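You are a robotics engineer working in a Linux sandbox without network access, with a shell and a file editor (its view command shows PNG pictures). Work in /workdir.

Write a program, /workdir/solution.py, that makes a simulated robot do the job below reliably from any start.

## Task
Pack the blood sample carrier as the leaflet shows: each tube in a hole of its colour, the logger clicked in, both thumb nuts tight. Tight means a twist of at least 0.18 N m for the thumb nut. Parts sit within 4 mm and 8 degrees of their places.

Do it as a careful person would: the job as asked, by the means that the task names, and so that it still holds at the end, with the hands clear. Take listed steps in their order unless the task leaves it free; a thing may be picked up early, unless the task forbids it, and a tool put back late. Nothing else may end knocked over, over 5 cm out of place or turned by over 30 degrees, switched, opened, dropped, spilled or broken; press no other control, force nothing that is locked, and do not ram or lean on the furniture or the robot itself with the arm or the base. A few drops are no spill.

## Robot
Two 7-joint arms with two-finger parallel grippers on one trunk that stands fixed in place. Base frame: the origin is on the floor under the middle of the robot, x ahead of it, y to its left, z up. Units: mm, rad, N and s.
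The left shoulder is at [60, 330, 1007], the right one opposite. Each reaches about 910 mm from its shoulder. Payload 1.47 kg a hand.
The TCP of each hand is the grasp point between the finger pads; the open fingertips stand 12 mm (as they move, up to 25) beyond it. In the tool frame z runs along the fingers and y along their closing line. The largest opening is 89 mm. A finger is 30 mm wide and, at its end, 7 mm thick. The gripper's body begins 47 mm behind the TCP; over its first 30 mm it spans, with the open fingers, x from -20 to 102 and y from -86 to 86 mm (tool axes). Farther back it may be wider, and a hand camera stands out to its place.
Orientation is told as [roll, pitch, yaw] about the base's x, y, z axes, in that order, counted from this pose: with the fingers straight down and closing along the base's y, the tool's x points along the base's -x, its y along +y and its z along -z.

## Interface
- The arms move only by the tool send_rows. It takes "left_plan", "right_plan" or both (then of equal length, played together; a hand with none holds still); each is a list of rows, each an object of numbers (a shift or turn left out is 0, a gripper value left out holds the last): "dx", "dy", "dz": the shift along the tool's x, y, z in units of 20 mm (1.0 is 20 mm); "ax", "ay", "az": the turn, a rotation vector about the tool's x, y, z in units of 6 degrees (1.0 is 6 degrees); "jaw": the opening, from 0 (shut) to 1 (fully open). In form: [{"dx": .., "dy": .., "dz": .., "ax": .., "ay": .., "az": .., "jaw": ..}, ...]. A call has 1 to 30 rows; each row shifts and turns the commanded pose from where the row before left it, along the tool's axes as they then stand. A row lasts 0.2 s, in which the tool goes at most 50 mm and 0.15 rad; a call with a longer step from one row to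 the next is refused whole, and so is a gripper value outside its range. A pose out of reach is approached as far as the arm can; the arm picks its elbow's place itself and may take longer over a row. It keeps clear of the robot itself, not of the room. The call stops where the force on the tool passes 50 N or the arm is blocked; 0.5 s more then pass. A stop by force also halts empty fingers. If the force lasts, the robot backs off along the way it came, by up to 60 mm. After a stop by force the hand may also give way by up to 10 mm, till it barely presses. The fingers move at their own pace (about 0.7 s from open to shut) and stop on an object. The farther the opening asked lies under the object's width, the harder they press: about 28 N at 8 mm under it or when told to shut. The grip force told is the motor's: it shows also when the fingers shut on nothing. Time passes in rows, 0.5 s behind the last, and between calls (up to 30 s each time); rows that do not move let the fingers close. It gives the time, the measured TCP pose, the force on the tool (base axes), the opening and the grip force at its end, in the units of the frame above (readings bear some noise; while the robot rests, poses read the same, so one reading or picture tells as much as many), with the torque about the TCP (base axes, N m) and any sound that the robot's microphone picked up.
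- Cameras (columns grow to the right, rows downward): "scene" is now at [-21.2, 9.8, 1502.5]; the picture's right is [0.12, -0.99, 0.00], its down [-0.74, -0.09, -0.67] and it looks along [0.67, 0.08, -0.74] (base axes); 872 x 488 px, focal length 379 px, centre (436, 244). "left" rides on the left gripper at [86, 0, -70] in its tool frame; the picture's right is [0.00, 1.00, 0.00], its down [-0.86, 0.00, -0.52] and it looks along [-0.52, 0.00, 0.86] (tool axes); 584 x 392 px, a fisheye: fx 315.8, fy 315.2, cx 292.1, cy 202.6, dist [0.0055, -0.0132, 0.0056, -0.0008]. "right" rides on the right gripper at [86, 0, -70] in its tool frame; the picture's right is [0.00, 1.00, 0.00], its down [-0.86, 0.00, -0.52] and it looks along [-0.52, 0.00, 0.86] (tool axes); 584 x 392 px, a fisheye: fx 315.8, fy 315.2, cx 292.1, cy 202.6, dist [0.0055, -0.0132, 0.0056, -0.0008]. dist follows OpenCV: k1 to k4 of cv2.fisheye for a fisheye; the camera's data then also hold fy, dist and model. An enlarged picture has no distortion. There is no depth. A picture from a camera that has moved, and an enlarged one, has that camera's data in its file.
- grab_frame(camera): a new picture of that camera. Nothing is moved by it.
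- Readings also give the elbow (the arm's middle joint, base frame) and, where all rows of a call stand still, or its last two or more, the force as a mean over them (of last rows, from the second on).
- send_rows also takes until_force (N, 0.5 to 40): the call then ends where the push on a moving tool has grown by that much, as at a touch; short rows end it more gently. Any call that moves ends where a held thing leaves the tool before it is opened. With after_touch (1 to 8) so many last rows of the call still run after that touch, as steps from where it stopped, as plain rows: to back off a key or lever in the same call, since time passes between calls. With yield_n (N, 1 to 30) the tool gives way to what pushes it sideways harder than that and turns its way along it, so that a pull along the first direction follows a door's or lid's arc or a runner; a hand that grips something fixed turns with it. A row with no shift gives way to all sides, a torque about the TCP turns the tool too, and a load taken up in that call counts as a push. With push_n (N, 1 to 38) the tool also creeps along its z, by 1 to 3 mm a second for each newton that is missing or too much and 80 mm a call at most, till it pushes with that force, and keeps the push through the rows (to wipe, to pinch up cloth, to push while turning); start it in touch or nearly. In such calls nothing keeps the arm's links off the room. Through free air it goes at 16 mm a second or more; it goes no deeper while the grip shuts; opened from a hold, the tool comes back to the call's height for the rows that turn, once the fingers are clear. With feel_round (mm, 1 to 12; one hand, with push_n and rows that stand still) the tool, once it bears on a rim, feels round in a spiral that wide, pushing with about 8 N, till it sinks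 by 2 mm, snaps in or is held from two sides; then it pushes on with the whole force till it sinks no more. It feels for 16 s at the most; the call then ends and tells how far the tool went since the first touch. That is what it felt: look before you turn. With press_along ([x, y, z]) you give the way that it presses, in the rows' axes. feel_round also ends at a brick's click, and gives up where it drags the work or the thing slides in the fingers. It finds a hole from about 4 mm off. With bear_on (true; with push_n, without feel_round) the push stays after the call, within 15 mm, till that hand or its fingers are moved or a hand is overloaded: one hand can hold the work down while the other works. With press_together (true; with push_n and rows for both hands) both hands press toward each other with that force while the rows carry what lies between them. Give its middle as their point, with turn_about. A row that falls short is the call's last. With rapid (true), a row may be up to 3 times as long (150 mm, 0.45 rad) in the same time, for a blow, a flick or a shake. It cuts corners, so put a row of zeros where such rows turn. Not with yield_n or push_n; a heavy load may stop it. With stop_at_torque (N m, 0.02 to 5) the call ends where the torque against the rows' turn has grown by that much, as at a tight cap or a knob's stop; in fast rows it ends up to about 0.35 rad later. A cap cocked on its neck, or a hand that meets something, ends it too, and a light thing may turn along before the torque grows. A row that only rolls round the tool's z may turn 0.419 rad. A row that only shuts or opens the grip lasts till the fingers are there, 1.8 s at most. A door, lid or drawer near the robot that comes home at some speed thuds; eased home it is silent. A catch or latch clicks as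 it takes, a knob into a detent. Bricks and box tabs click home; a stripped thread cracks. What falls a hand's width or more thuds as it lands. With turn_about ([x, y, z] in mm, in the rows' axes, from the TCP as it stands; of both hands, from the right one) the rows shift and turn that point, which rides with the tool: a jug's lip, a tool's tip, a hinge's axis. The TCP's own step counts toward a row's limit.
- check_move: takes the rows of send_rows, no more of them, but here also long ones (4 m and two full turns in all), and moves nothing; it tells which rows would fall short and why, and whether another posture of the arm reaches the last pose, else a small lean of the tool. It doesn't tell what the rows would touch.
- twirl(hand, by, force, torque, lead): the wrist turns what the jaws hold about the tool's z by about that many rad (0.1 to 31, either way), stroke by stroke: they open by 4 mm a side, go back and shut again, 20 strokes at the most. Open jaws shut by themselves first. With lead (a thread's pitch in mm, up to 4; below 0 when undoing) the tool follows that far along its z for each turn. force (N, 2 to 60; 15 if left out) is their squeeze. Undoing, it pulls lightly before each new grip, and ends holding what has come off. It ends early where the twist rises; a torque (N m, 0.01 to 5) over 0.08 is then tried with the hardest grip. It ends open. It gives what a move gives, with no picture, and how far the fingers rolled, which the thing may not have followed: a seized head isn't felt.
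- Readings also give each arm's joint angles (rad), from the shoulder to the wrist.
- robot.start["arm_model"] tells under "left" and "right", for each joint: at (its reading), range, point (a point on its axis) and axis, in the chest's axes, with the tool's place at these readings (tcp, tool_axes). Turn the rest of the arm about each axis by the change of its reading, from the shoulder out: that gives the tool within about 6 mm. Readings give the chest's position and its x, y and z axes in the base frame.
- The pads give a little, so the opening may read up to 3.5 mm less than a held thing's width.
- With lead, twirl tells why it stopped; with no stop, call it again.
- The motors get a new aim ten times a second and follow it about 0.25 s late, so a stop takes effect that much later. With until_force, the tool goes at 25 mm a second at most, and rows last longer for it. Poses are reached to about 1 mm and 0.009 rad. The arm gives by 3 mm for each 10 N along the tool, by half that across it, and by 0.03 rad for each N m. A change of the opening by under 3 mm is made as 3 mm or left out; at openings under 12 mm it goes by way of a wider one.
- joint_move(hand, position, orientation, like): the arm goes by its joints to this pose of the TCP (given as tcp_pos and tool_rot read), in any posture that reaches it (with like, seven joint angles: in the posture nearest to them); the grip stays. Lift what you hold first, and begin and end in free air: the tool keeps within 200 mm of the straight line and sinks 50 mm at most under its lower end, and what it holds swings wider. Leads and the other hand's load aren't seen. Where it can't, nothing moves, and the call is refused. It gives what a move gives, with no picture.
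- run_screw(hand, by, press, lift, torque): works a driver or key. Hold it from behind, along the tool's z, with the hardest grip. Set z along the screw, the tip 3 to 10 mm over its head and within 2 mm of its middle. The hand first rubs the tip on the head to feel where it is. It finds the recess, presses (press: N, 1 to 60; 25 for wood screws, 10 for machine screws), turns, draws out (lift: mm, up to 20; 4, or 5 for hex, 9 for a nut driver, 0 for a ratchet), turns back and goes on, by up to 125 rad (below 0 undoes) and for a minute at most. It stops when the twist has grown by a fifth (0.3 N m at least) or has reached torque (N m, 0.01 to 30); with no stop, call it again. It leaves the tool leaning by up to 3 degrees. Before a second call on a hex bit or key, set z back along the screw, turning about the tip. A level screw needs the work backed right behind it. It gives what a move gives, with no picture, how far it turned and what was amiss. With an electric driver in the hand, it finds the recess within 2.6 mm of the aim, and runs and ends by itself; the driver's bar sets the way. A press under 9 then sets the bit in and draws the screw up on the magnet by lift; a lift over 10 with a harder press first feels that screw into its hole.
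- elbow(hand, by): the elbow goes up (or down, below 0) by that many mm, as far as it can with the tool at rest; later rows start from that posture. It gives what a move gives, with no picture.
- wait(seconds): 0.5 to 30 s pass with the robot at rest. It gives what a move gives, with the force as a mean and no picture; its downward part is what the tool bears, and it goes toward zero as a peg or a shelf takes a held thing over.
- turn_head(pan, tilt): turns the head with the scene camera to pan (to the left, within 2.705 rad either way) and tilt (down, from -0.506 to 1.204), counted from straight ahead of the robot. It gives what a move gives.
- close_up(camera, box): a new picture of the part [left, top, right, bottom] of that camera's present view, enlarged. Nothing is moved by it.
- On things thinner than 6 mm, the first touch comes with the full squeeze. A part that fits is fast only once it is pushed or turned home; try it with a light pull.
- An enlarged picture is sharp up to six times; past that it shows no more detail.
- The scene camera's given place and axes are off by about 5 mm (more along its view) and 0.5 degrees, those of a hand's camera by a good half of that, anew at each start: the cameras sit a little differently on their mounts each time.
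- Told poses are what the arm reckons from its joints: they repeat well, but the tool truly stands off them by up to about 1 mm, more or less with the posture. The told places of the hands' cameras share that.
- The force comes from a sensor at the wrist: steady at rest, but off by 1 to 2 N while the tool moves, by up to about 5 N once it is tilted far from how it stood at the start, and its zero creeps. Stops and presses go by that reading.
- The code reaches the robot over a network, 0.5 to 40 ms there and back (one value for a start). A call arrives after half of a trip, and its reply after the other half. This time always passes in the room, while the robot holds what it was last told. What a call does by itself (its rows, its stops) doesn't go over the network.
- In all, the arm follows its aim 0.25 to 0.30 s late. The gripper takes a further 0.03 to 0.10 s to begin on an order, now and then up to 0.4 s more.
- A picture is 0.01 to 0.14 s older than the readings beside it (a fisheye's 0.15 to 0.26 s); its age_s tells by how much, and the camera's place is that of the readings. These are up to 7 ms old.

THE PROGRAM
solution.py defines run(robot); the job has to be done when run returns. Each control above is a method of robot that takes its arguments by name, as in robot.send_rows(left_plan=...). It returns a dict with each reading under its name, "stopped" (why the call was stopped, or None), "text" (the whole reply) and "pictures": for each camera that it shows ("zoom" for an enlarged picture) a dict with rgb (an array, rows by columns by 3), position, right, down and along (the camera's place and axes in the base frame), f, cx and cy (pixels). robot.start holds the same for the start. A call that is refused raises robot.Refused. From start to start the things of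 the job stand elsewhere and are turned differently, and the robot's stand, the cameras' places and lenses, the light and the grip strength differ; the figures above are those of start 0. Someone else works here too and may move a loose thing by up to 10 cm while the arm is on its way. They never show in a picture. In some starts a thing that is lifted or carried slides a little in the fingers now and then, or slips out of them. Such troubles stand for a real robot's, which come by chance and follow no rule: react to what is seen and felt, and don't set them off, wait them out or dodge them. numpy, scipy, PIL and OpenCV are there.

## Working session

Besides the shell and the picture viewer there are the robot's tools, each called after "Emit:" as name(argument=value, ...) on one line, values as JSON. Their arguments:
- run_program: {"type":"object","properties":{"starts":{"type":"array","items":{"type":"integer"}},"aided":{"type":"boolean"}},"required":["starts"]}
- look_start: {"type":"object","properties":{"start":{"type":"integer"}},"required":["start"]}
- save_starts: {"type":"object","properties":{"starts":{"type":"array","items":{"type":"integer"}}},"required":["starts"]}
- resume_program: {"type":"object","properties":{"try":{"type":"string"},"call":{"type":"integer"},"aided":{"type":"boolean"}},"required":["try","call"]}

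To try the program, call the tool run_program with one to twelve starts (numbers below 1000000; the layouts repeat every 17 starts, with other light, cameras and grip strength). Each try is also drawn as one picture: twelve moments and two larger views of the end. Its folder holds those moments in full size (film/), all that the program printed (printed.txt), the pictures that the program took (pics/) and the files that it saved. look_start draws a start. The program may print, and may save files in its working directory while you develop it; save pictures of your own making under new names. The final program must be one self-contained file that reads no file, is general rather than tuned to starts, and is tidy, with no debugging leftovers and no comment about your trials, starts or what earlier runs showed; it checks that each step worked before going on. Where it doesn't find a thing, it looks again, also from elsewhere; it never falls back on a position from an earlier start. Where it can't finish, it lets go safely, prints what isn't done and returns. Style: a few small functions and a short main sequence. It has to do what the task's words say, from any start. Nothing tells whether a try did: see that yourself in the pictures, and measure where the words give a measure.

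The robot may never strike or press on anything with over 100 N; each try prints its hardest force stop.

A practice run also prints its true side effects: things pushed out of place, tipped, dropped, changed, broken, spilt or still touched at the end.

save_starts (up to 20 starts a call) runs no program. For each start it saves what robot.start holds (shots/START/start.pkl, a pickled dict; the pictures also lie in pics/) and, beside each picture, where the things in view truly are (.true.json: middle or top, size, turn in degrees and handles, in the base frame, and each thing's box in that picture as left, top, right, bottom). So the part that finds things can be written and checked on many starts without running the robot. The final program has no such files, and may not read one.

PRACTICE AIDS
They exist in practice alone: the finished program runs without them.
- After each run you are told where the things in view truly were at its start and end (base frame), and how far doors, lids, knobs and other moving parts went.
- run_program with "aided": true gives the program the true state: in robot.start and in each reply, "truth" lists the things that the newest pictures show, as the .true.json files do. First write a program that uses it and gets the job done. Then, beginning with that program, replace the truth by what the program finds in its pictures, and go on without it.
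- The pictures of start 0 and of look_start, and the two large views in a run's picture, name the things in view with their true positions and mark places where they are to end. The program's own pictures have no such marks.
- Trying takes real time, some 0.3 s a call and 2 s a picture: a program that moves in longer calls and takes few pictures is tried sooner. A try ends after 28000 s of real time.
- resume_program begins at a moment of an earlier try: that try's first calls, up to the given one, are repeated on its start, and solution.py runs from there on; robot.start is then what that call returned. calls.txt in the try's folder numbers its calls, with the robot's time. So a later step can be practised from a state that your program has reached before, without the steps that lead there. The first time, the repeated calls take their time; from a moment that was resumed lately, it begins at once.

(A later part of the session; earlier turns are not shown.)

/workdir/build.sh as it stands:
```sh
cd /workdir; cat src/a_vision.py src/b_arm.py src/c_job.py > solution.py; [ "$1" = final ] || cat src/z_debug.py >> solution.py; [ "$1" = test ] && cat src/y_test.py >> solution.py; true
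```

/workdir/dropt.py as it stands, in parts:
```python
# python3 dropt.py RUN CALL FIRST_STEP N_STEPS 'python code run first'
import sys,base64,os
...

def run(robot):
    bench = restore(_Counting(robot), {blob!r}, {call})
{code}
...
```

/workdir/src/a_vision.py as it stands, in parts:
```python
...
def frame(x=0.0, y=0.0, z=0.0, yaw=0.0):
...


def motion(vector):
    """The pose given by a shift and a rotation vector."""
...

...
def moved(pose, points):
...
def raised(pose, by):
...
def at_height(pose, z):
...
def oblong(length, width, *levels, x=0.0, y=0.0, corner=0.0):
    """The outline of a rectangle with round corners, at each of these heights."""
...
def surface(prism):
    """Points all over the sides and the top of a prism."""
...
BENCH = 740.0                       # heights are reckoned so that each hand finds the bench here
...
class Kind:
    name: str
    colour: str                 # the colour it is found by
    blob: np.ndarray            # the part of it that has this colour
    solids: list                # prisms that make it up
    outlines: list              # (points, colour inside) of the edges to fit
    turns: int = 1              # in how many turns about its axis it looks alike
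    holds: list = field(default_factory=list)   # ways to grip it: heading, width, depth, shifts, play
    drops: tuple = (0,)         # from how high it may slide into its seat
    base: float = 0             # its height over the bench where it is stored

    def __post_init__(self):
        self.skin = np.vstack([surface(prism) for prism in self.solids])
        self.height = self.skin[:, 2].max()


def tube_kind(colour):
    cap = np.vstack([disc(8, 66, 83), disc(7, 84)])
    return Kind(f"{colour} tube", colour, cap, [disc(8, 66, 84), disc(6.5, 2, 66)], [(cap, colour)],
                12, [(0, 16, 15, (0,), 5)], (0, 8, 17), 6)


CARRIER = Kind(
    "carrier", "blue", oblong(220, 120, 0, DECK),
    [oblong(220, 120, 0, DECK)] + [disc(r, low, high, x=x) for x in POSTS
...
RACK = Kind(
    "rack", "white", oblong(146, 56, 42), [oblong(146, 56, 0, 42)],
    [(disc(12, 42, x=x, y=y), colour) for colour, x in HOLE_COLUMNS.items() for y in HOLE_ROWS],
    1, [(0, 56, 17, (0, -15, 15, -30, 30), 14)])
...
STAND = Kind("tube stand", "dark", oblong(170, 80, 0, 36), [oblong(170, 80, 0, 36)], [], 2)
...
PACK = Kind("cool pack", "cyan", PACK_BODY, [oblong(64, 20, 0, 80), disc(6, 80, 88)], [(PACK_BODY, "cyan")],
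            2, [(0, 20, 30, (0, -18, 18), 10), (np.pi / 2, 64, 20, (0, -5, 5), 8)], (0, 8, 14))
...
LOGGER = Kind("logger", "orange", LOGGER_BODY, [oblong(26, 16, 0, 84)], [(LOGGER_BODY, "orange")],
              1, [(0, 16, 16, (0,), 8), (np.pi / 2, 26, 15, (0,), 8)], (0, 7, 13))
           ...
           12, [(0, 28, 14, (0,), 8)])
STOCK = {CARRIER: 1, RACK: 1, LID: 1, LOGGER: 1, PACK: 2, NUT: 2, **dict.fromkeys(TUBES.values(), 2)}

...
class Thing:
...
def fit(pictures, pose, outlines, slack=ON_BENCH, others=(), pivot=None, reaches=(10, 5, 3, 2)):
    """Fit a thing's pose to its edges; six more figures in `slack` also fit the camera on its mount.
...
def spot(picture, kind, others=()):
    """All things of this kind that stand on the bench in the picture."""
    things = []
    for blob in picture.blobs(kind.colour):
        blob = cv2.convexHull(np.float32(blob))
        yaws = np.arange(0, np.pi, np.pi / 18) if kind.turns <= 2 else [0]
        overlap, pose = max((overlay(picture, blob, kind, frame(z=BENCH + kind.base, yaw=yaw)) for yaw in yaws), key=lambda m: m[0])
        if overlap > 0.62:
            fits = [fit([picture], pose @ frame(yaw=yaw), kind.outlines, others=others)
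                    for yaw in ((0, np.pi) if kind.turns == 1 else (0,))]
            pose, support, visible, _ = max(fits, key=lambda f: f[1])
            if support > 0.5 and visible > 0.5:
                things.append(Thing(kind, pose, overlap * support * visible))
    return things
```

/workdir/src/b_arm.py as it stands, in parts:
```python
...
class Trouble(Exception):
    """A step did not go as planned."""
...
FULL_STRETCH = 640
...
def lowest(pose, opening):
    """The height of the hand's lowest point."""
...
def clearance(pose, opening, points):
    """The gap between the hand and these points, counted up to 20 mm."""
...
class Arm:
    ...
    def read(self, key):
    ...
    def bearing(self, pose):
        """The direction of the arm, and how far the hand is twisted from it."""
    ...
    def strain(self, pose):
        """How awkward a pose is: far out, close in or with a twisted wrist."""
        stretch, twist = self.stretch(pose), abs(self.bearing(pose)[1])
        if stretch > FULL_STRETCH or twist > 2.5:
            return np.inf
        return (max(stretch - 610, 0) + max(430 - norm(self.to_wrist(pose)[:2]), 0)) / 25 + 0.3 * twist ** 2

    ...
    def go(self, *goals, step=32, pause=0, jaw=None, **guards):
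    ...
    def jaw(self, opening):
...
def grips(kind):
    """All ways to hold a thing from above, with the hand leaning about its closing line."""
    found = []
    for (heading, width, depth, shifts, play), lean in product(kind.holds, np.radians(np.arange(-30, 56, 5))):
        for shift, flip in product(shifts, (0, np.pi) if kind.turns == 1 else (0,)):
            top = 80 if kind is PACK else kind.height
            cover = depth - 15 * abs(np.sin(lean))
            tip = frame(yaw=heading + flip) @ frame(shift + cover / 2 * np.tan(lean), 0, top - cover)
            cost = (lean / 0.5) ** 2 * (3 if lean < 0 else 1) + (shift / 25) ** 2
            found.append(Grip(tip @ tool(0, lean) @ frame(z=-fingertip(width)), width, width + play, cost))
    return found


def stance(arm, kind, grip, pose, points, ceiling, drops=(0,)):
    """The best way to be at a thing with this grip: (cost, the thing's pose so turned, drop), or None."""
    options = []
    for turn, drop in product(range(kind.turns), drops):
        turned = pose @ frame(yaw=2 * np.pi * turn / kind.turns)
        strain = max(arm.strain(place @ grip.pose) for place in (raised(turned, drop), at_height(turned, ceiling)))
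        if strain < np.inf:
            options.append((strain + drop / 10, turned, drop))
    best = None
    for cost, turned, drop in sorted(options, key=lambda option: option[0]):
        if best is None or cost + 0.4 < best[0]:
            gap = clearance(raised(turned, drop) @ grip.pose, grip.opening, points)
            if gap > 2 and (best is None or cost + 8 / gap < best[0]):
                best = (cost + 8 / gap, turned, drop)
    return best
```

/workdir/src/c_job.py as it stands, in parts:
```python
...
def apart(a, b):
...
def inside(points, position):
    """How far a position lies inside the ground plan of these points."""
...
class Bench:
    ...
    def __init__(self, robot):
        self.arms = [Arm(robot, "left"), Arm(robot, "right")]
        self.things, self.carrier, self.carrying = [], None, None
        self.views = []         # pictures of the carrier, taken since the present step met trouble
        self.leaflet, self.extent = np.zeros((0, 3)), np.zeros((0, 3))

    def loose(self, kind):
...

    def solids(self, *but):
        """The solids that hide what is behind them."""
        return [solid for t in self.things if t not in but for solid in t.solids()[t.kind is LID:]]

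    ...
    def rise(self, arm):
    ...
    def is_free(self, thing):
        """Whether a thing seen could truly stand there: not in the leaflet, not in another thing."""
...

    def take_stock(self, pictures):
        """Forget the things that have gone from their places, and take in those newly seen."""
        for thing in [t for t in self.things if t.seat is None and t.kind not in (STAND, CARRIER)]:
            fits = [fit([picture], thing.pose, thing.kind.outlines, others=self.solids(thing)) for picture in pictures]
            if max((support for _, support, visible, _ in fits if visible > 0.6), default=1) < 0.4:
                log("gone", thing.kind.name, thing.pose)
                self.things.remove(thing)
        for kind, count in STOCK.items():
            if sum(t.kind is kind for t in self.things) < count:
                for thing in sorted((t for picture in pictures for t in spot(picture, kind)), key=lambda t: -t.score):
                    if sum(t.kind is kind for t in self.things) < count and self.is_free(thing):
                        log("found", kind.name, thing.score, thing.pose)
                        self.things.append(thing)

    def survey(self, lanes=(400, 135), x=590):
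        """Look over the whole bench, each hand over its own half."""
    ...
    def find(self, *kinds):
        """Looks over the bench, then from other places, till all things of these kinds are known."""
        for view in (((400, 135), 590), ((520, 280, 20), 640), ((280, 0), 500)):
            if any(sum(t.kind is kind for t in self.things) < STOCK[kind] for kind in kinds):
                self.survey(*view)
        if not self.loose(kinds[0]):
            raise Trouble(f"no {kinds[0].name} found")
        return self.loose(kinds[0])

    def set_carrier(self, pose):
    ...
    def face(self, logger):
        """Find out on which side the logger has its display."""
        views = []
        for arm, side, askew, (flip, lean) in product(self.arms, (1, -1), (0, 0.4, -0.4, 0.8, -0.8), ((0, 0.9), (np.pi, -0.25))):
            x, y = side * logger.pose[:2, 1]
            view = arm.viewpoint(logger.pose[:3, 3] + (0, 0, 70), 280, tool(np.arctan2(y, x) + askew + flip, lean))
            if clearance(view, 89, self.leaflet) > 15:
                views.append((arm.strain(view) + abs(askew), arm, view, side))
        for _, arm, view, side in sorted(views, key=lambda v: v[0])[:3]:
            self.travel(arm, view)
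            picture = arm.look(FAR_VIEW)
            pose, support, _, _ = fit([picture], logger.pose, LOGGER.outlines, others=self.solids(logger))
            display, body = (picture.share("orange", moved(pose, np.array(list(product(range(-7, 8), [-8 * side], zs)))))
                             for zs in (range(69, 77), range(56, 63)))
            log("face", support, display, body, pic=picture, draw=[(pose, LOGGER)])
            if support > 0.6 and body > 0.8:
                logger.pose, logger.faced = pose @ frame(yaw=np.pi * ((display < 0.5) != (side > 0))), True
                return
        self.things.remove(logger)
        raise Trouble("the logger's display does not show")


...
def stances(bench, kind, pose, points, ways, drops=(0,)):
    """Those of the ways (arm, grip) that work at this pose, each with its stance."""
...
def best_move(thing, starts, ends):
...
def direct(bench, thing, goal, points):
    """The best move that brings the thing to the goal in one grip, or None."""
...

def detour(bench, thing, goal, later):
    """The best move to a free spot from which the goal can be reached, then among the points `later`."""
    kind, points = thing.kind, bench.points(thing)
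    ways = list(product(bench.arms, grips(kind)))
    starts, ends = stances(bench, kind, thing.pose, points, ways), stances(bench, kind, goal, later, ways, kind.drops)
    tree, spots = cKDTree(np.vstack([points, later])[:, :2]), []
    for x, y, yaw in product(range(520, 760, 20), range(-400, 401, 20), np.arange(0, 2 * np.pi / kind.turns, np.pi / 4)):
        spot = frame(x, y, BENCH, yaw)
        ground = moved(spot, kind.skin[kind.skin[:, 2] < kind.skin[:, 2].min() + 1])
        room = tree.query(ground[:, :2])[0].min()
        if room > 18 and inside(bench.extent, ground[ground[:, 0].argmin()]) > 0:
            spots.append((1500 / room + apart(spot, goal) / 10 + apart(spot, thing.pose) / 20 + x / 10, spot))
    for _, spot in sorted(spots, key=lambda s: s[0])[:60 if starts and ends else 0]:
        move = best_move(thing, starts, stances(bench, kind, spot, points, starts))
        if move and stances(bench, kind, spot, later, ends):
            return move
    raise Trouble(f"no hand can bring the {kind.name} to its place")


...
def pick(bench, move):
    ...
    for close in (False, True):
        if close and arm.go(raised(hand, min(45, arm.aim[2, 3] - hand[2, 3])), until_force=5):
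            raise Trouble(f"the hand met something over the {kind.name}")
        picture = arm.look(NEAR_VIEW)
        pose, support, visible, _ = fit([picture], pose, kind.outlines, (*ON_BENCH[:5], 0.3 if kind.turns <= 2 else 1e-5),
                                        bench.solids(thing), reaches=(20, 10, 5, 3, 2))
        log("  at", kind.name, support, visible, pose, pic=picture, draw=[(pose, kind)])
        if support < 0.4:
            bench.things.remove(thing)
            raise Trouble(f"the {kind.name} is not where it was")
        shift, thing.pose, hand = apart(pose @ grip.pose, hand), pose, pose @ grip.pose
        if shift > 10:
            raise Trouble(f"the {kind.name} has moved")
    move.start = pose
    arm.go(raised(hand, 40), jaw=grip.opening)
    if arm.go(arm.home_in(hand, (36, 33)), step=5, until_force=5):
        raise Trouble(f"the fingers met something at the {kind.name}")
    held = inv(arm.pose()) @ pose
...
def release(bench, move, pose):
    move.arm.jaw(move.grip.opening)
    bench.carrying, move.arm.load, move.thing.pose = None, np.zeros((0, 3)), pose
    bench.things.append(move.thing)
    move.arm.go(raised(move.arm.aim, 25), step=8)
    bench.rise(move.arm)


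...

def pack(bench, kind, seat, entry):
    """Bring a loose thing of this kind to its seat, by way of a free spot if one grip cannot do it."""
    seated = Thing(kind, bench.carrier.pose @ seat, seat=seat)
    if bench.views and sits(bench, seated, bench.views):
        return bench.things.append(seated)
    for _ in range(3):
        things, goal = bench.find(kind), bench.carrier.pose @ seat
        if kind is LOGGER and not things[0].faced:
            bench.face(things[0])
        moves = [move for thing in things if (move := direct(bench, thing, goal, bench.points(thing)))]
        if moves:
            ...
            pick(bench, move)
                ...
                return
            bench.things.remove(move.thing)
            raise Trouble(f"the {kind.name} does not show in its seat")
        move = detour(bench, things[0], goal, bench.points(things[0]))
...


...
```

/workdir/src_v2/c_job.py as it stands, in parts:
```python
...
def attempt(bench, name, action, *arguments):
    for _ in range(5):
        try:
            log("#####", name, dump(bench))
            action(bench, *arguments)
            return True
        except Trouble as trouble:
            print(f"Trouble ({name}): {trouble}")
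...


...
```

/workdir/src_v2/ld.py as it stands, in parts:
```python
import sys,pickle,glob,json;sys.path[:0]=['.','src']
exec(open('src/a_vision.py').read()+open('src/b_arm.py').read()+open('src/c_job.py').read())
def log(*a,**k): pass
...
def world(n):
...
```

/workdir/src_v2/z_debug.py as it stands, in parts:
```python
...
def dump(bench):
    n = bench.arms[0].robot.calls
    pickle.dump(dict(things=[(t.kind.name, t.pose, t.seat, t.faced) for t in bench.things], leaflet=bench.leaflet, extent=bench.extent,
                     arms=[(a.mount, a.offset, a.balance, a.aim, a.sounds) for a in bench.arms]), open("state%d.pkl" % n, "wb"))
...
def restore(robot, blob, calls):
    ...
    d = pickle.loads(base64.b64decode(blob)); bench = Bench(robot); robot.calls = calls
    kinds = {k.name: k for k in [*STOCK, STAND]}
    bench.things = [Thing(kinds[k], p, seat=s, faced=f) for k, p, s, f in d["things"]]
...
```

```bash
cd /workdir && rm -rf src_v3 && cp -r src src_v3 && python3 - <<'E'
def edit(p, *pairs):
    s=open(p).read()
    for a,b in pairs:
        assert s.count(a)==1,(a,s.count(a))
        s=s.replace(a,b)
    open(p,'w').write(s)

edit('src/a_vision.py',
("""    base: float = 0             # its height over the bench where it is stored

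    def __post_init__(self):
        self.skin = np.vstack([surface(prism) for prism in self.solids])
        self.height = self.skin[:, 2].max()
""","""    base: float = 0             # its height over the bench where it is stored
    tip: float = 0              # for a kind that lies: by how much it must be tipped to stand again

    def __post_init__(self):
        self.skin = np.vstack([surface(prism) for prism in self.solids])
        self.height = self.skin[:, 2].max()
        self.centre = frame(self.solids[0][:, 0].mean())
        self.about_face = self.centre @ frame(yaw=np.pi) @ inv(self.centre)


def lying_kind(kind, size, hold, tip):
    \"\"\"A kind that has fallen over towards +x; its origin is on the edge of its foot.\"\"\"
    box = oblong(*size[:2], 0, size[2], x=size[0] / 2)
    return Kind(kind.name, kind.colour, box, [box], [(box, kind.colour)], holds=[hold], tip=tip)
"""),
("""STOCK = {""","""LYING = {RACK: lying_kind(RACK, (42, 146, 56), (np.pi / 2, 42, 18, (0, -20, 20), 14), 0.87),
         PACK: lying_kind(PACK, (80, 64, 20), (0, 64, 17, (-20, 20), 12), np.pi / 2),
         LOGGER: lying_kind(LOGGER, (84, 26, 16), (0, 26, 13, (-22, 22), 12), np.pi / 2)}
STOCK = {"""),
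("""            fits = [fit([picture], pose @ frame(yaw=yaw), kind.outlines, others=others)
                    for yaw in ((0, np.pi) if kind.turns == 1 else (0,))]
""","""            fits = [fit([picture], guess, kind.outlines, others=others)
                    for guess in [pose] + [pose @ kind.about_face] * (kind.turns == 1)]
"""))

edit('src/b_arm.py',
("""        \"\"\"How awkward a pose is: far out, close in or with a twisted wrist.\"\"\"
        stretch, twist = self.stretch(pose), abs(self.bearing(pose)[1])
        if stretch > FULL_STRETCH or twist > 2.5:
""","""        \"\"\"How awkward a pose is: far out, close in, too flat or with a twisted wrist.\"\"\"
        stretch, twist = self.stretch(pose), abs(self.bearing(pose)[1])
        if stretch > FULL_STRETCH or twist > 2.5 or pose[2, 2] > -0.49:
"""),
("tip = frame(yaw=heading + flip) @","tip = kind.centre @ frame(yaw=heading + flip) @"),
("        if strain < np.inf:\n","        if strain < np.inf and lowest(turned @ grip.pose, grip.width) > BENCH + 2:\n"))

edit('src/c_job.py',
("""        self.views = [] ""","""        self.lost = {}          # by name, where the last thing that was lost from sight had stood
        self.views = [] """),
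("""    def solids(self, *but):""","""    def missing(self, kind):
        return STOCK[kind] - sum(t.kind.name == kind.name for t in self.things)

    def forget(self, thing):
        self.things.remove(thing)
        self.lost[thing.kind.name] = thing.pose

    def solids(self, *but):"""),
("""    def take_stock(self, pictures):""","""    def fallen(self, picture, kind):
        \"\"\"Things of this kind that lie in the picture; the foot is the end nearer to where one stood.\"\"\"
        things = spot(picture, LYING[kind], self.solids()) if kind in LYING and kind.name in self.lost else []
        for thing in things:
            thing.pose = min(thing.pose, thing.pose @ thing.kind.about_face, key=lambda p: apart(p, self.lost[kind.name]))
        return things

    def take_stock(self, pictures):"""),
("""                self.things.remove(thing)
        for kind, count in STOCK.items():
            if sum(t.kind is kind for t in self.things) < count:
                for thing in sorted((t for picture in pictures for t in spot(picture, kind)), key=lambda t: -t.score):
                    if sum(t.kind is kind for t in self.things) < count and self.is_free(thing):
                        log("found", kind.name, thing.score, thing.pose)
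                        self.things.append(thing)
""","""                self.forget(thing)
        for kind in filter(self.missing, STOCK):
            seen = [t for picture in pictures for t in spot(picture, kind) + self.fallen(picture, kind)]
            for thing in sorted(seen, key=lambda t: -t.score):
                log("  candidate", kind.name, thing.kind.tip, thing.score, thing.pose) if self.lost else 0
                if self.missing(kind) and self.is_free(thing):
                    log("found", kind.name, thing.kind.tip, thing.score, thing.pose)
                    self.things.append(thing)
"""),
("""            if any(sum(t.kind is kind for t in self.things) < STOCK[kind] for kind in kinds):
                self.survey(*view)
        if not self.loose(kinds[0]):
            raise Trouble(f"no {kinds[0].name} found")
        return self.loose(kinds[0])
""","""            if any(map(self.missing, kinds)):
                self.survey(*view)
        found = self.loose(LYING.get(kinds[0])) or self.loose(kinds[0])
        if not found:
            raise Trouble(f"no {kinds[0].name} found")
        return found
"""),
("        self.things.remove(logger)\n","        self.forget(logger)\n"),
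("""def detour(bench, thing, goal, later):
    \"\"\"The best move to a free spot from which the goal can be reached, then among the points `later`.\"\"\"
    kind, points = thing.kind, bench.points(thing)
    ways = list(product(bench.arms, grips(kind)))
    starts, ends = stances(bench, kind, thing.pose, points, ways), stances(bench, kind, goal, later, ways, kind.drops)
    tree, spots = cKDTree(np.vstack([points, later])[:, :2]), []
    for x, y, yaw in product(range(520, 760, 20), range(-400, 401, 20), np.arange(0, 2 * np.pi / kind.turns, np.pi / 4)):
        spot = frame(x, y, BENCH, yaw)
        ground = moved(spot, kind.skin[kind.skin[:, 2] < kind.skin[:, 2].min() + 1])
        room = tree.query(ground[:, :2])[0].min()
        if room > 18 and inside(bench.extent, ground[ground[:, 0].argmin()]) > 0:
            spots.append((1500 / room + apart(spot, goal) / 10 + apart(spot, thing.pose) / 20 + x / 10, spot))
    for _, spot in sorted(spots, key=lambda s: s[0])[:60 if starts and ends else 0]:
        move = best_move(thing, starts, stances(bench, kind, spot, points, starts))
        if move and stances(bench, kind, spot, later, ends):
            return move
    raise Trouble(f"no hand can bring the {kind.name} to its place")
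""","""def free_spots(bench, thing, goal, points, tip=0.0):
    \"\"\"Poses on the bench that keep the thing, tipped by this much, clear of these points; the handiest first.\"\"\"
    kind, tree, spots = thing.kind, cKDTree(points[:, :2]), []
    for x, y, yaw in product(range(520, 760, 20), range(-400, 401, 20), np.arange(0, 2 * np.pi / kind.turns, np.pi / 4)):
        pose = frame(x, y, BENCH, yaw) @ motion([0, 0, 0, 0, -tip, 0])
        ground = moved(pose, kind.skin[::7])
        room = tree.query(ground[:, :2])[0].min()
        if room > 18 and inside(bench.extent, ground[ground[:, 0].argmin()]) > 0:
            spots.append((1500 / room + apart(pose, goal) / 10 + apart(pose, thing.pose) / 20 + x / 10, pose))
    return [pose for _, pose in sorted(spots, key=lambda s: s[0])[:80]]


def detour(bench, thing, goal, later):
    \"\"\"The best move to a free spot from which the goal can be reached, then among the points `later`.\"\"\"
    kind, points = thing.kind, bench.points(thing)
    ways = list(product(bench.arms, grips(kind)))
    starts, ends = stances(bench, kind, thing.pose, points, ways), stances(bench, kind, goal, later, ways, kind.drops)
    for pose in free_spots(bench, thing, goal, np.vstack([points, later])):
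        move = best_move(thing, starts, stances(bench, kind, pose, points, starts))
        if move and stances(bench, kind, pose, later, ends):
            return move
    raise Trouble(f"no hand can bring the {kind.name} to its place")
"""),
("""            bench.things.remove(thing)
            raise Trouble(f"the {kind.name} is not where it was")""","""            bench.forget(thing)
            raise Trouble(f"the {kind.name} is not where it was")"""),
("""    bench.things.remove(thing)
    if abs(width""","""    bench.forget(thing)
    if abs(width"""),
("""    move.arm.jaw(move.grip.opening)
    bench.carrying, move.arm.load, move.thing.pose = None, np.zeros((0, 3)), pose
    bench.things.append(move.thing)
    move.arm.go(raised(move.arm.aim, 25), step=8)
    bench.rise(move.arm)
""","""    \"\"\"Open the fingers and draw them up along the thing's sides.\"\"\"
    arm = move.arm
    arm.jaw(move.grip.opening)
    bench.carrying, arm.load, move.thing.pose = None, np.zeros((0, 3)), pose
    bench.things.append(move.thing)
    up = arm.aim[2, :3] * (1, 0, 1)
    arm.go(arm.aim @ frame(*25 * up / norm(up)), step=8)
    bench.rise(arm)
"""),
("""def pack(bench, kind, seat, entry):""","""def stand_up(bench, thing):
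    \"\"\"Tip a fallen thing on to its foot at a free spot, or first lay it so that a hand can do that.\"\"\"
    points, ways = bench.points(thing), list(product(bench.arms, grips(thing.kind)))
    goals = [(cost, goal) for pose in free_spots(bench, thing, thing.pose, points, thing.kind.tip)
             for cost, goal, _ in stances(bench, thing.kind, pose, points, ways).values()]
    if not goals:
        raise Trouble(f"no room to stand the {thing.kind.name} up")
    goal = min(goals, key=lambda option: option[0])[1]
    move = direct(bench, thing, goal, points) or detour(bench, thing, goal, points)
    log("recover", move.goal, goal)
    pick(bench, move)
    set_down(bench, move, move.goal)
    if np.allclose(move.goal, goal):
        bench.forget(thing)


def pack(bench, kind, seat, entry):"""),
("""    for _ in range(3):
        things, goal = bench.find(kind), bench.carrier.pose @ seat
""","""    for _ in range(5):
        things, goal = bench.find(kind), bench.carrier.pose @ seat
        if things[0].kind.tip:
            stand_up(bench, things[0])
            continue
"""),
("            bench.things.remove(move.thing)\n","            bench.forget(move.thing)\n"),
)
edit('src/z_debug.py',
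("things=[(t.kind.name, t.pose, t.seat, t.faced) for t in bench.things],","things=[(t.kind.name + '!' * bool(t.kind.tip), t.pose, t.seat, t.faced) for t in bench.things], lost=bench.lost,"),
("kinds = {k.name: k for k in [*STOCK, STAND]}","kinds = {k.name + '!' * bool(k.tip): k for k in [*STOCK, STAND, *LYING.values()]}; bench.lost = d.get('lost', {})"))
E
cat > src/plan2.py <<'E'
# planning with fallen things: each of rack, packs, logger toppled either way
from ld import *
import time
Arm.look=lambda *a:None
def sim(n):
  res=[]
  for kind,which in ((RACK,0),(PACK,0),(PACK,1),(LOGGER,0)):
   for side in (1,-1):
    b=world(n); out=[]
    t=b.loose(kind)[which]; half={RACK:28,PACK:10,LOGGER:8}[kind]
    ly=Thing(LYING[kind],t.pose@frame(0,side*half,0,side*np.pi/2))
    b.things.remove(t)
    if ly.points()[:,0].min()<490 or cKDTree(b.points()[:,:2]).query(ly.points()[:,:2])[0].min()<3: res.append('x'); continue
    b.things.append(ly)
    def pick(bench,m): bench.things.remove(m.thing); out.append(f"{m.arm.name[0]}{np.degrees(np.arcsin(m.grip.pose[2,0])):.0f}")
    def set_down(bench,m,pose): m.thing.pose=pose; bench.things.append(m.thing)
    pack.__globals__.update(pick=pick,set_down=set_down)
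    try:
        for _ in range(4):
            if ly in b.things: stand_up(b,ly)
        if ly in b.things: out.append('LOOP')
    except Trouble as e: out.append('!!'+str(e)[:8])
    res.append(kind.name[0]+':'+','.join(out))
  print(n,' '.join(res),flush=True)
t0=time.time()
for n in map(int,sys.argv[1:]): sim(n)
print(time.time()-t0)
E
(for g in "0 1 2 3 4 5 6 7" "8 9 10 11 12 13 14 15 16"; do OMP_NUM_THREADS=1 timeout 550 python3 src/plan2.py $g 2>&1 | tail -12 & done; wait)
```

```text
0 x r:l0 x x x x x x
1 x r:l0 x x x x x l:r30
2 x r:l-10 x x x x l:l5,l-30 x
3 r:l0 x x c:r5,r30 x c:r30 x l:l30
4 x r:l20 x x c:!!no hand  x x x
5 r:l25 x x c:r30 c:r10,r30 c:r30 x x
6 r:l10 x x c:r5,r30 x x l:r15,l30 x
7 r:l0 r:l5 c:l30 x x x l:l5,l30 l:l30
56.32999038696289
8 x x c:l40,r30 x x x x x
9 x x c:l30 x c:r5,r30 x l:!!no hand  x
10 r:l-10 x c:r-30 x x c:r-30 l:l-10,l30 x
11 x r:!!no room  x x x x x x
12 x x x x c:r15,r30 x l:!!no hand  x
13 x r:!!no hand  x x c:!!no hand  c:r-30 x x
14 r:r40 x x x x x x x
15 r:l15 x c:r0,r30 x x c:r50 l:l0,l30 x
16 x r:r40 c:l30 c:r30 c:r30 x l:l5,l-30 x
63.8110888004303
```

```bash
cd /workdir && python3 - <<'E'
s=open('dropt.py').read()
s=s.replace("def run(robot):\n    bench = restore",'''def topple(bench, kind, side, which=0, angle=None):
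    thing = bench.loose(kind)[which]; half = dict(rack=28, logger=8).get(kind.name, 10); angle = angle or (1.02 if kind is RACK else 0.5)
    goal = thing.pose @ frame(0, side * half) @ motion([0, 0, 0, -side * angle, 0, 0]) @ frame(0, -side * half)
    pts = bench.points(thing); turns, kind.turns = kind.turns, kind.turns
    ways = [w for w in product(bench.arms, grips(kind)) if kind is RACK or w[1].width > 22]
    st = dict((w, (0, thing.pose, 0)) for w in ways if w[0].strain(at_height(thing.pose, 876) @ w[1].pose) < 9 and clearance(thing.pose @ w[1].pose, w[1].opening, pts) > 3)
    en = dict((w, (w[0].strain(at_height(goal, 876) @ w[1].pose), goal, 0)) for w in st if clearance(goal @ w[1].pose, w[1].opening, pts) > 3 and lowest(goal @ w[1].pose, w[1].width) > 742)
    move = best_move(thing, st, en); log("topple", move.cost); pick(bench, move); set_down(bench, move, goal); bench.things.remove(thing)

def run(robot):
    bench = restore''')
open('dropt.py','w').write(s)
E
grep "#####" runs/045_start126/log.txt | head -20 | tr '\n' ' '; python3 dropt.py 045_start126 75 2 1 'topple(bench, RACK, 1)'
```

```text
##### look over the bench 0  ##### make the thumb nuts reachable 76  ##### put in the rack 76  ##### put in a purple tube 108  ##### put in a purple tube 138  ##### put in a red tube 168  ##### put in a red tube 198  ##### put in a yellow tube 228  ##### put in a yellow tube 260  ##### put in a green tube 292  ##### put in a green tube 322  ##### put in a cool pack 352  ##### put in a cool pack 382  ##### put in the logger 414  ##### click the logger in 452  ##### put on the lid 457  ##### put on a thumb nut 487  ##### put on a thumb nut 527  ##### tighten a thumb nut 567  ##### tighten a thumb nut 655  Traceback (most recent call last):
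  File "/workdir/dropt.py", line 4, in <module>
    blob=base64.b64encode(open(f'runs/{run}/state{call}.pkl','rb').read())
                          ~~~~^^^^^^^^^^^^^^^^^^^^^^^^^^^^^^^^^^^^
FileNotFoundError: [Errno 2] No such file or directory: 'runs/045_start126/state75.pkl'
```

```bash
cd /workdir && python3 dropt.py 045_start126 76 2 1 'topple(bench, RACK, 1); dump(bench)'
```

```text
(no output)
```

Emit:
resume_program(try="045_start126", call=76)

```text
start 126: the program crashed; ended at 111 s after 0 calls; force stops 0; side effects: none; picture: runs/050_start126/film.png
truly, at the start (base frame, mm): sample carrier middle [697.0, -26.0, 803.0], turned -109.0 degrees; white tube rack middle [579.0, 245.0, 761.0], turned 86.0 degrees; carrier lid middle [678.0, -330.0, 796.0], turned 85.0 degrees; purple sample tube middle [718.0, 212.0, 788.0], turned -83.0 degrees; purple sample tube middle [760.0, 177.0, 788.0], turned -83.0 degrees; red sample tube middle [708.0, 291.0, 788.0], turned -33.0 degrees; red sample tube middle [751.0, 256.0, 788.0], turned -33.0 degrees; yellow sample tube middle [722.0, 172.0, 788.0], turned -108.0 degrees; yellow sample tube middle [746.0, 296.0, 788.0], turned -108.0 degrees; green sample tube middle [713.0, 252.0, 788.0], turned -58.0 degrees; green sample tube middle [755.0, 216.0, 788.0], turned -58.0 degrees; cool pack middle [545.0, -108.0, 784.0], turned -19.0 degrees; cool pack middle [567.0, -182.0, 784.0], turned -68.0 degrees; temperature logger middle [582.0, 130.0, 782.0], turned -65.0 degrees; thumb nut middle [565.0, 76.0, 749.0], turned -147.0 degrees; thumb nut middle [527.0, -296.0, 749.0], turned 95.0 degrees
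truly, at the end (base frame, mm): sample carrier middle [697.0, -26.0, 803.0], turned -109.0 degrees; white tube rack middle [579.0, 245.0, 761.0], turned 86.0 degrees; carrier lid middle [678.0, -330.0, 796.0], turned 85.0 degrees; purple sample tube middle [718.0, 212.0, 788.0], turned -83.0 degrees; purple sample tube middle [760.0, 177.0, 788.0], turned -83.0 degrees; red sample tube middle [708.0, 291.0, 788.0], turned -33.0 degrees; red sample tube middle [751.0, 256.0, 788.0], turned -33.0 degrees; yellow sample tube middle [722.0, 172.0, 788.0], turned -108.0 degrees; yellow sample tube middle [746.0, 296.0, 788.0], turned -108.0 degrees; green sample tube middle [713.0, 252.0, 788.0], turned -58.0 degrees; green sample tube middle [755.0, 216.0, 788.0], turned -58.0 degrees; cool pack middle [545.0, -108.0, 784.0], turned -19.0 degrees; cool pack middle [567.0, -182.0, 784.0], turned -68.0 degrees; temperature logger middle [582.0, 130.0, 782.0], turned -65.0 degrees; thumb nut middle [565.0, 76.0, 749.0], turned -147.0 degrees; thumb nut middle [527.0, -296.0, 749.0], turned 95.0 degrees
Traceback (most recent call last):
  File "solution.py", line 1292, in run
    topple(bench, RACK, 1); dump(bench)
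    ~~~~~~^^^^^^^^^^^^^^^^
  File "solution.py", line 1288, in topple
    move = best_move(thing, st, en); log("topple", move.cost); pick(bench, move); set_down(bench, move, goal); bench.things.remove(thing)
                                                   ^^^^^^^^^
AttributeError: 'NoneType' object has no attribute 'cost'
```

```bash
cd /workdir && cut -c1-200 runs/050_start126/log.txt | grep -v "^survey" | head -70
```

```text
(no output)
```

```bash
cd /workdir && sed -i 's/    pts = bench.points(thing); turns, kind.turns = kind.turns, kind.turns/    pts = bench.points(thing); goal = raised(goal, 28 * (kind is RACK))/' dropt.py && python3 dropt.py 045_start126 76 2 1 'topple(bench, RACK, 1); dump(bench)'
```

```text
(no output)
```

Emit:
resume_program(try="045_start126", call=76)

```text
start 126: the program ran to its end; ended at 219 s after 77 calls; force stops 0; side effects: none; picture: runs/051_start126/film.png
truly, at the start (base frame, mm): sample carrier middle [697.0, -26.0, 803.0], turned -109.0 degrees; white tube rack middle [579.0, 245.0, 761.0], turned 86.0 degrees; carrier lid middle [678.0, -330.0, 796.0], turned 85.0 degrees; purple sample tube middle [718.0, 212.0, 788.0], turned -83.0 degrees; purple sample tube middle [760.0, 177.0, 788.0], turned -83.0 degrees; red sample tube middle [708.0, 291.0, 788.0], turned -33.0 degrees; red sample tube middle [751.0, 256.0, 788.0], turned -33.0 degrees; yellow sample tube middle [722.0, 172.0, 788.0], turned -108.0 degrees; yellow sample tube middle [746.0, 296.0, 788.0], turned -108.0 degrees; green sample tube middle [713.0, 252.0, 788.0], turned -58.0 degrees; green sample tube middle [755.0, 216.0, 788.0], turned -58.0 degrees; cool pack middle [545.0, -108.0, 784.0], turned -19.0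 degrees; cool pack middle [567.0, -182.0, 784.0], turned -68.0 degrees; temperature logger middle [582.0, 130.0, 782.0], turned -65.0 degrees; thumb nut middle [565.0, 76.0, 749.0], turned -147.0 degrees; thumb nut middle [527.0, -296.0, 749.0], turned 95.0 degrees
truly, at the end (base frame, mm): sample carrier middle [697.0, -26.0, 803.0], turned -109.0 degrees; white tube rack middle [676.0, -19.0, 773.0], turned -109.0 degrees; carrier lid middle [678.0, -330.0, 796.0], turned 85.0 degrees; purple sample tube middle [718.0, 212.0, 788.0], turned -83.0 degrees; purple sample tube middle [760.0, 177.0, 788.0], turned -83.0 degrees; red sample tube middle [708.0, 291.0, 788.0], turned -33.0 degrees; red sample tube middle [751.0, 256.0, 788.0], turned -33.0 degrees; yellow sample tube middle [722.0, 172.0, 788.0], turned -108.0 degrees; yellow sample tube middle [746.0, 296.0, 788.0], turned -108.0 degrees; green sample tube middle [713.0, 252.0, 788.0], turned -58.0 degrees; green sample tube middle [755.0, 216.0, 788.0], turned -58.0 degrees; cool pack middle [545.0, -108.0, 784.0], turned -19.0 degrees; cool pack middle [567.0, -182.0, 784.0], turned -68.0 degrees; temperature logger middle [582.0, 130.0, 782.0], turned -65.0 degrees; thumb nut middle [565.0, 76.0, 749.0], turned -147.0 degrees; thumb nut middle [527.0, -296.0, 749.0], turned 95.0 degrees
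```

```bash
cd /workdir && cut -c1-200 runs/051_start126/log.txt | grep -v "^survey" | head -70
```

```text
topple 0.90 
== rack right 0.90 width 56 lean 20.00 drop 0 [0.2 0.1 0.3 1.5 -0.2 1.2 0.4] 
  at rack 1.00 1.00 <578.9 245.6 740.0|-0.0 0.0 86.3> #1
  at rack 1.00 1.00 <578.9 245.4 740.0|-0.0 0.0 86.3> #2
  gripped 56.10 27.10 <0.9 0.2 -0.8|0.2 0.2 -0.1> 
    gap [0.2 -0.7 -4.3] [0.000 0.002 0.002] [-1.4, 1.3, 2.6] 
##### put in the rack 99 
  candidate rack 0 0.89 <575.0 245.7 740.0|-0.0 -0.0 75.4> 
found rack 0 0.89 <575.0 245.7 740.0|-0.0 -0.0 75.4> 
  candidate rack 0 0.87 <575.4 245.4 740.0|-0.0 0.0 75.4> 
  candidate rack 0.87 0.47 <596.6 240.7 740.0|0.0 -0.0 165.3> 
  candidate rack 0.87 0.23 <657.9 29.7 740.0|0.0 0.0 -18.9> 
  candidate rack 0.87 0.21 <632.8 -25.4 740.0|-0.0 -0.0 -18.7> 
== rack left 4.65 width 56 lean 20.00 drop 0 [-0.3 0.1 -0.1 1.7 0.1 1.2 -0.4] 
  at rack 1.00 1.00 <574.7 245.0 740.0|0.0 -0.0 75.4> #7
  at rack 1.00 1.00 <574.9 244.5 740.0|-0.0 0.0 75.4> #8
  gripped 56.10 27.30 <0.4 0.2 0.3|-0.1 0.0 0.2> 
  held 1.00 0.87 <-0.6 -0.2 -0.7|0.0 -0.2 -0.4> carrier 0.96 0.39 <697.5 -25.5 740.0|0.0 0.0 -108.9> #9
    gap [0.3 0.5 15.4] [0.002 -0.001 -0.002] [0.6, 0.0, -0.6] 
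    gap [0.6 0.3 0.5] [0.003 0.001 -0.001] [0.7, 0.1, 3.4] 
  placed 1.00 1.00 <-0.4 0.2 0.1|-0.1 0.1 -0.1> #10
```

```bash
cd /workdir && python3 - <<'E'
s=open('dropt.py').read()
s=s.replace("goal = raised(goal, 28 * (kind is RACK))","goal = raised(goal, lift)").replace("angle=None):","angle=None, lift=0):")
s=s.replace("(w[0].strain(at_height(goal, 876) @ w[1].pose), goal, 0)) for w in st if","(0, goal, 0)) for w in st if w[0].stretch(at_height(goal, 876) @ w[1].pose) < 630 and")
open('dropt.py','w').write(s)
E
python3 dropt.py 045_start126 76 2 1 'topple(bench, RACK, 1, angle=1.4, lift=50); dump(bench)'
```

```text
(no output)
```

Emit:
resume_program(try="045_start126", call=76)

```text
start 126: the program crashed; ended at 150 s after 25 calls; force stops 0; side effects: none; picture: runs/052_start126/film.png
truly, at the start (base frame, mm): sample carrier middle [697.0, -26.0, 803.0], turned -109.0 degrees; white tube rack middle [579.0, 245.0, 761.0], turned 86.0 degrees; carrier lid middle [678.0, -330.0, 796.0], turned 85.0 degrees; purple sample tube middle [718.0, 212.0, 788.0], turned -83.0 degrees; purple sample tube middle [760.0, 177.0, 788.0], turned -83.0 degrees; red sample tube middle [708.0, 291.0, 788.0], turned -33.0 degrees; red sample tube middle [751.0, 256.0, 788.0], turned -33.0 degrees; yellow sample tube middle [722.0, 172.0, 788.0], turned -108.0 degrees; yellow sample tube middle [746.0, 296.0, 788.0], turned -108.0 degrees; green sample tube middle [713.0, 252.0, 788.0], turned -58.0 degrees; green sample tube middle [755.0, 216.0, 788.0], turned -58.0 degrees; cool pack middle [545.0, -108.0, 784.0], turned -19.0 degrees; cool pack middle [567.0, -182.0, 784.0], turned -68.0 degrees; temperature logger middle [582.0, 130.0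, 782.0], turned -65.0 degrees; thumb nut middle [565.0, 76.0, 749.0], turned -147.0 degrees; thumb nut middle [527.0, -296.0, 749.0], turned 95.0 degrees
truly, at the end (base frame, mm): sample carrier middle [697.0, -26.0, 803.0], turned -109.0 degrees; white tube rack middle [552.0, 249.0, 761.0], turned 88.0 degrees; carrier lid middle [678.0, -330.0, 796.0], turned 85.0 degrees; purple sample tube middle [718.0, 212.0, 788.0], turned -83.0 degrees; purple sample tube middle [760.0, 177.0, 788.0], turned -83.0 degrees; red sample tube middle [708.0, 291.0, 788.0], turned -33.0 degrees; red sample tube middle [751.0, 256.0, 788.0], turned -33.0 degrees; yellow sample tube middle [722.0, 172.0, 788.0], turned -108.0 degrees; yellow sample tube middle [746.0, 296.0, 788.0], turned -108.0 degrees; green sample tube middle [713.0, 252.0, 788.0], turned -58.0 degrees; green sample tube middle [755.0, 216.0, 788.0], turned -58.0 degrees; cool pack middle [545.0, -108.0, 784.0], turned -19.0 degrees; cool pack middle [567.0, -182.0, 784.0], turned -68.0 degrees; temperature logger middle [582.0, 130.0, 782.0], turned -65.0 degrees; thumb nut middle [565.0, 76.0, 749.0], turned -147.0 degrees; thumb nut middle [527.0, -296.0, 749.0], turned 95.0 degrees
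Traceback (most recent call last):
  File "solution.py", line 1292, in run
    topple(bench, RACK, 1, angle=1.4, lift=50); dump(bench)
    ~~~~~~^^^^^^^^^^^^^^^^^^^^^^^^^^^^^^^^^^^^
  File "solution.py", line 1288, in topple
    move = best_move(thing, st, en); log("topple", move.cost); pick(bench, move); set_down(bench, move, goal); bench.things.remove(thing)
                                                                                  ~~~~~~~~^^^^^^^^^^^^^^^^^^^
  File "solution.py", line 919, in set_down
    release(bench, move, pose)
    ~~~~~~~^^^^^^^^^^^^^^^^^^^
  File "solution.py", line 911, in release
    bench.rise(arm)
    ~~~~~~~~~~^^^^^
  File "solution.py", line 634, in rise
    arm.go(raised(arm.aim, max(self.ceiling() - lowest(arm.aim, arm.read("width")), 0)))
    ~~~~~~^^^^^^^^^^^^^^^^^^^^^^^^^^^^^^^^^^^^^^^^^^^^^^^^^^^^^^^^^^^^^^^^^^^^^^^^^^^^^^
  File "solution.py", line 488, in go
    return any(self.send(poses[k:k + 30], jaw, **guards) for k in range(0, len(poses), 30))
  File "solution.py", line 488, in <genexpr>
    return any(self.send(poses[k:k + 30], jaw, **guards) for k in range(0, len(poses), 30))
               ~~~~~~~~~^^^^^^^^^^^^^^^^^^^^^^^^^^^^^^^^
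  File "solution.py", line 1214, in _send2
    try: return _send(self, poses, jaw, **guards)
                ~~~~~^^^^^^^^^^^^^^^^^^^^^^^^^^^^
  File "solution.py", line 480, in send
    raise Trouble(stopped or f"the {self.name} arm cannot reach there")
<run_path>.Trouble: the left arm cannot reach there
```

```bash
cd /workdir && cut -c1-200 runs/052_start126/log.txt | grep -v "^survey" | head -70
```

```text
topple 0.00 
== rack left 0.00 width 56 lean 0.00 drop 0 [-0.3 0.0 -0.1 1.7 0.1 1.2 -0.4] 
  at rack 1.00 1.00 <578.8 244.7 740.0|-0.0 0.0 86.3> #1
  at rack 1.00 0.98 <578.5 244.5 740.0|-0.0 0.0 86.3> #2
  gripped 56.10 27.20 <0.9 -0.1 -0.0|-0.2 -0.0 0.0> 
    gap [0.6 -0.0 -4.4] [0.000 0.001 0.002] [-1.7, 0.8, 0.1] 
   >> 149.90 ["left hand out of reach, approached as far as the arm can: row 4 (row 4: the arm would meet the robot's body; short by 19.0 mm and 0.0 rad)"] 
```

```bash
cd /workdir && sed -i 's/ and lowest(goal @ w\[1\].pose, w\[1\].width) > 742/ and lowest(goal @ w[1].pose, w[1].width) > 730/' dropt.py && python3 dropt.py 045_start126 76 2 1 'topple(bench, RACK, 1, angle=1.0, lift=2); dump(bench)'
```

```text
(no output)
```

Emit:
resume_program(try="045_start126", call=76)

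```text
start 126: the program ran to its end; ended at 281 s after 118 calls; force stops 0; side effects: none; picture: runs/053_start126/film.png
truly, at the start (base frame, mm): sample carrier middle [697.0, -26.0, 803.0], turned -109.0 degrees; white tube rack middle [579.0, 245.0, 761.0], turned 86.0 degrees; carrier lid middle [678.0, -330.0, 796.0], turned 85.0 degrees; purple sample tube middle [718.0, 212.0, 788.0], turned -83.0 degrees; purple sample tube middle [760.0, 177.0, 788.0], turned -83.0 degrees; red sample tube middle [708.0, 291.0, 788.0], turned -33.0 degrees; red sample tube middle [751.0, 256.0, 788.0], turned -33.0 degrees; yellow sample tube middle [722.0, 172.0, 788.0], turned -108.0 degrees; yellow sample tube middle [746.0, 296.0, 788.0], turned -108.0 degrees; green sample tube middle [713.0, 252.0, 788.0], turned -58.0 degrees; green sample tube middle [755.0, 216.0, 788.0], turned -58.0 degrees; cool pack middle [545.0, -108.0, 784.0], turned -19.0 degrees; cool pack middle [567.0, -182.0, 784.0], turned -68.0 degrees; temperature logger middle [582.0, 130.0, 782.0], turned -65.0 degrees; thumb nut middle [565.0, 76.0, 749.0], turned -147.0 degrees; thumb nut middle [527.0, -296.0, 749.0], turned 95.0 degrees
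truly, at the end (base frame, mm): sample carrier middle [697.0, -26.0, 803.0], turned -109.0 degrees; white tube rack middle [676.0, -18.0, 773.0], turned -109.0 degrees; carrier lid middle [678.0, -330.0, 796.0], turned 85.0 degrees; purple sample tube middle [718.0, 212.0, 788.0], turned -83.0 degrees; purple sample tube middle [760.0, 177.0, 788.0], turned -83.0 degrees; red sample tube middle [708.0, 291.0, 788.0], turned -33.0 degrees; red sample tube middle [751.0, 256.0, 788.0], turned -33.0 degrees; yellow sample tube middle [722.0, 172.0, 788.0], turned -108.0 degrees; yellow sample tube middle [746.0, 296.0, 788.0], turned -108.0 degrees; green sample tube middle [713.0, 252.0, 788.0], turned -58.0 degrees; green sample tube middle [755.0, 216.0, 788.0], turned -58.0 degrees; cool pack middle [545.0, -108.0, 784.0], turned -19.0 degrees; cool pack middle [567.0, -182.0, 784.0], turned -68.0 degrees; temperature logger middle [582.0, 130.0, 782.0], turned -65.0 degrees; thumb nut middle [565.0, 76.0, 749.0], turned -147.0 degrees; thumb nut middle [527.0, -296.0, 749.0], turned 95.0 degrees
```

```bash
cd /workdir && cut -c1-200 runs/053_start126/log.txt | grep -v "^survey" | head -70
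```

```text
topple 0.00 
== rack left 0.00 width 56 lean 0.00 drop 0 [-0.3 0.0 -0.1 1.7 0.1 1.2 -0.4] 
  at rack 1.00 1.00 <578.8 244.7 740.0|-0.0 0.0 86.3> #1
  at rack 1.00 0.98 <578.6 244.4 740.0|-0.0 0.0 86.3> #2
  gripped 56.10 26.90 <0.6 -0.0 -0.5|-0.2 -0.0 0.0> 
    gap [0.3 -0.2 -0.9] [0.004 -0.003 0.004] [-1.6, 0.6, 1.2] 
##### put in the rack 101 
  candidate rack 0.87 0.78 <547.7 248.0 740.0|-0.0 -0.0 176.7> 
found rack 0.87 0.78 <547.7 248.0 740.0|-0.0 -0.0 176.7> 
  candidate rack 0.87 0.71 <547.3 247.4 740.0|-0.0 -0.0 176.8> 
  candidate rack 0.87 0.23 <655.7 22.8 740.0|0.0 0.0 -19.0> 
recover <580.0 200.0 740.0|-38.9 -38.9 -83.8> <580.0 200.0 740.0|-38.9 -38.9 -83.8> 
== rack left 1.53 width 42 lean 5.00 drop 0 [0.5 0.1 -0.9 1.7 0.1 1.3 -0.4] 
  at rack 0.89 1.00 <548.2 248.2 740.0|-0.0 0.0 176.7> #7
  at rack 0.90 1.00 <548.1 248.3 740.0|0.0 0.0 176.7> #8
  gripped 41.90 27.40 <0.1 0.2 -0.6|-0.1 0.0 0.2> 
    gap [0.2 0.3 0.4] [0.003 0.002 0.001] [1.0, 0.3, 1.3] 
  candidate rack 0 0.92 <580.4 227.5 740.0|0.0 -0.0 -176.8> 
found rack 0 0.92 <580.4 227.5 740.0|0.0 -0.0 -176.8> 
  candidate rack 0 0.82 <580.6 226.9 740.0|-0.0 0.0 -176.8> 
  candidate rack 0.87 0.54 <582.0 204.8 740.0|-0.0 -0.0 93.2> 
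  candidate rack 0.87 0.54 <581.3 209.9 740.0|0.0 -0.0 93.2> 
== rack right 5.93 width 56 lean 20.00 drop 0 [0.1 0.1 0.3 1.5 -0.2 1.2 0.4] 
  at rack 1.00 1.00 <581.2 227.5 740.0|-0.0 -0.0 -176.7> #13
  at rack 1.00 1.00 <580.9 227.3 740.0|-0.0 -0.0 -176.8> #14
  gripped 56.10 27.30 <0.3 -0.3 0.3|-0.1 0.1 -0.1> 
  held 1.00 0.96 <-0.2 0.4 -0.4|-0.1 -0.1 -0.0> carrier 0.98 0.43 <696.9 -25.3 740.1|0.0 0.0 -108.8> #15
    gap [-0.5 0.5 16.0] [-0.000 0.006 -0.001] [-0.2, 0.4, 0.2] 
    gap [0.3 0.3 0.4] [0.000 0.001 -0.000] [-1.0, 0.1, 3.8] 
  placed 1.00 1.00 <-0.5 0.4 0.0|-0.0 -0.1 -0.1> #16
```

```bash
cd /workdir && python3 - <<'E'
p='src/c_job.py'; s=open(p).read()
s=s.replace("""key=lambda p: apart(p, self.lost[kind.name]))
        return things
""","""key=lambda p: apart(p, self.lost[kind.name]))
        return [thing for thing in things if thing.score > 0.4]
""")
open(p,'w').write(s)
E
python3 dropt.py 045_start126 352 11 4 'k = int(np.argmax([t.pose[1, 3] for t in bench.loose(PACK)])); t = bench.loose(PACK)[k]
topple(bench, PACK, 1 if t.pose[1, 1] > 0 else -1, k); topple(bench, LOGGER, 1 if bench.loose(LOGGER)[0].pose[0, 1] > 0 else -1); dump(bench)'
```

```text
(no output)
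```

Emit:
resume_program(try="045_start126", call=352)

```text
start 126: the program ran to its end; ended at 899 s after 305 calls; force stops 0; side effects: none; picture: runs/054_start126/film.png
truly, at the start (base frame, mm): sample carrier middle [697.0, -26.0, 803.0], turned -109.0 degrees; white tube rack middle [579.0, 245.0, 761.0], turned 86.0 degrees; carrier lid middle [678.0, -330.0, 796.0], turned 85.0 degrees; purple sample tube middle [718.0, 212.0, 788.0], turned -83.0 degrees; purple sample tube middle [760.0, 177.0, 788.0], turned -83.0 degrees; red sample tube middle [708.0, 291.0, 788.0], turned -33.0 degrees; red sample tube middle [751.0, 256.0, 788.0], turned -33.0 degrees; yellow sample tube middle [722.0, 172.0, 788.0], turned -108.0 degrees; yellow sample tube middle [746.0, 296.0, 788.0], turned -108.0 degrees; green sample tube middle [713.0, 252.0, 788.0], turned -58.0 degrees; green sample tube middle [755.0, 216.0, 788.0], turned -58.0 degrees; cool pack middle [545.0, -108.0, 784.0], turned -19.0 degrees; cool pack middle [567.0, -182.0, 784.0], turned -68.0 degrees; temperature logger middle [582.0, 130.0, 782.0], turned -65.0 degrees; thumb nut middle [565.0, 76.0, 749.0], turned -147.0 degrees; thumb nut middle [527.0, -296.0, 749.0], turned 95.0 degrees
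truly, at the end (base frame, mm): sample carrier middle [697.0, -26.0, 803.0], turned -109.0 degrees; white tube rack middle [676.0, -19.0, 773.0], turned -109.0 degrees; carrier lid middle [678.0, -330.0, 796.0], turned 85.0 degrees; purple sample tube middle [705.0, 21.0, 802.0], turned -70.0 degrees; purple sample tube middle [678.0, 30.0, 802.0], turned -100.0 degrees; red sample tube middle [694.0, -9.0, 802.0], turned -50.0 degrees; red sample tube middle [668.0, 0.0, 802.0], turned -46.0 degrees; yellow sample tube middle [684.0, -39.0, 802.0], turned -68.0 degrees; yellow sample tube middle [657.0, -29.0, 802.0], turned -136.0 degrees; green sample tube middle [673.0, -69.0, 802.0], turned -80.0 degrees; green sample tube middle [647.0, -60.0, 802.0], turned -80.0 degrees; cool pack middle [746.0, 14.0, 796.0], turned 71.0 degrees; cool pack middle [712.0, -87.0, 796.0], turned -109.0 degrees; temperature logger middle [729.0, -37.0, 794.0], turned -107.0 degrees; thumb nut middle [565.0, 76.0, 749.0], turned -147.0 degrees; thumb nut middle [527.0, -296.0, 749.0], turned 95.0 degrees
```

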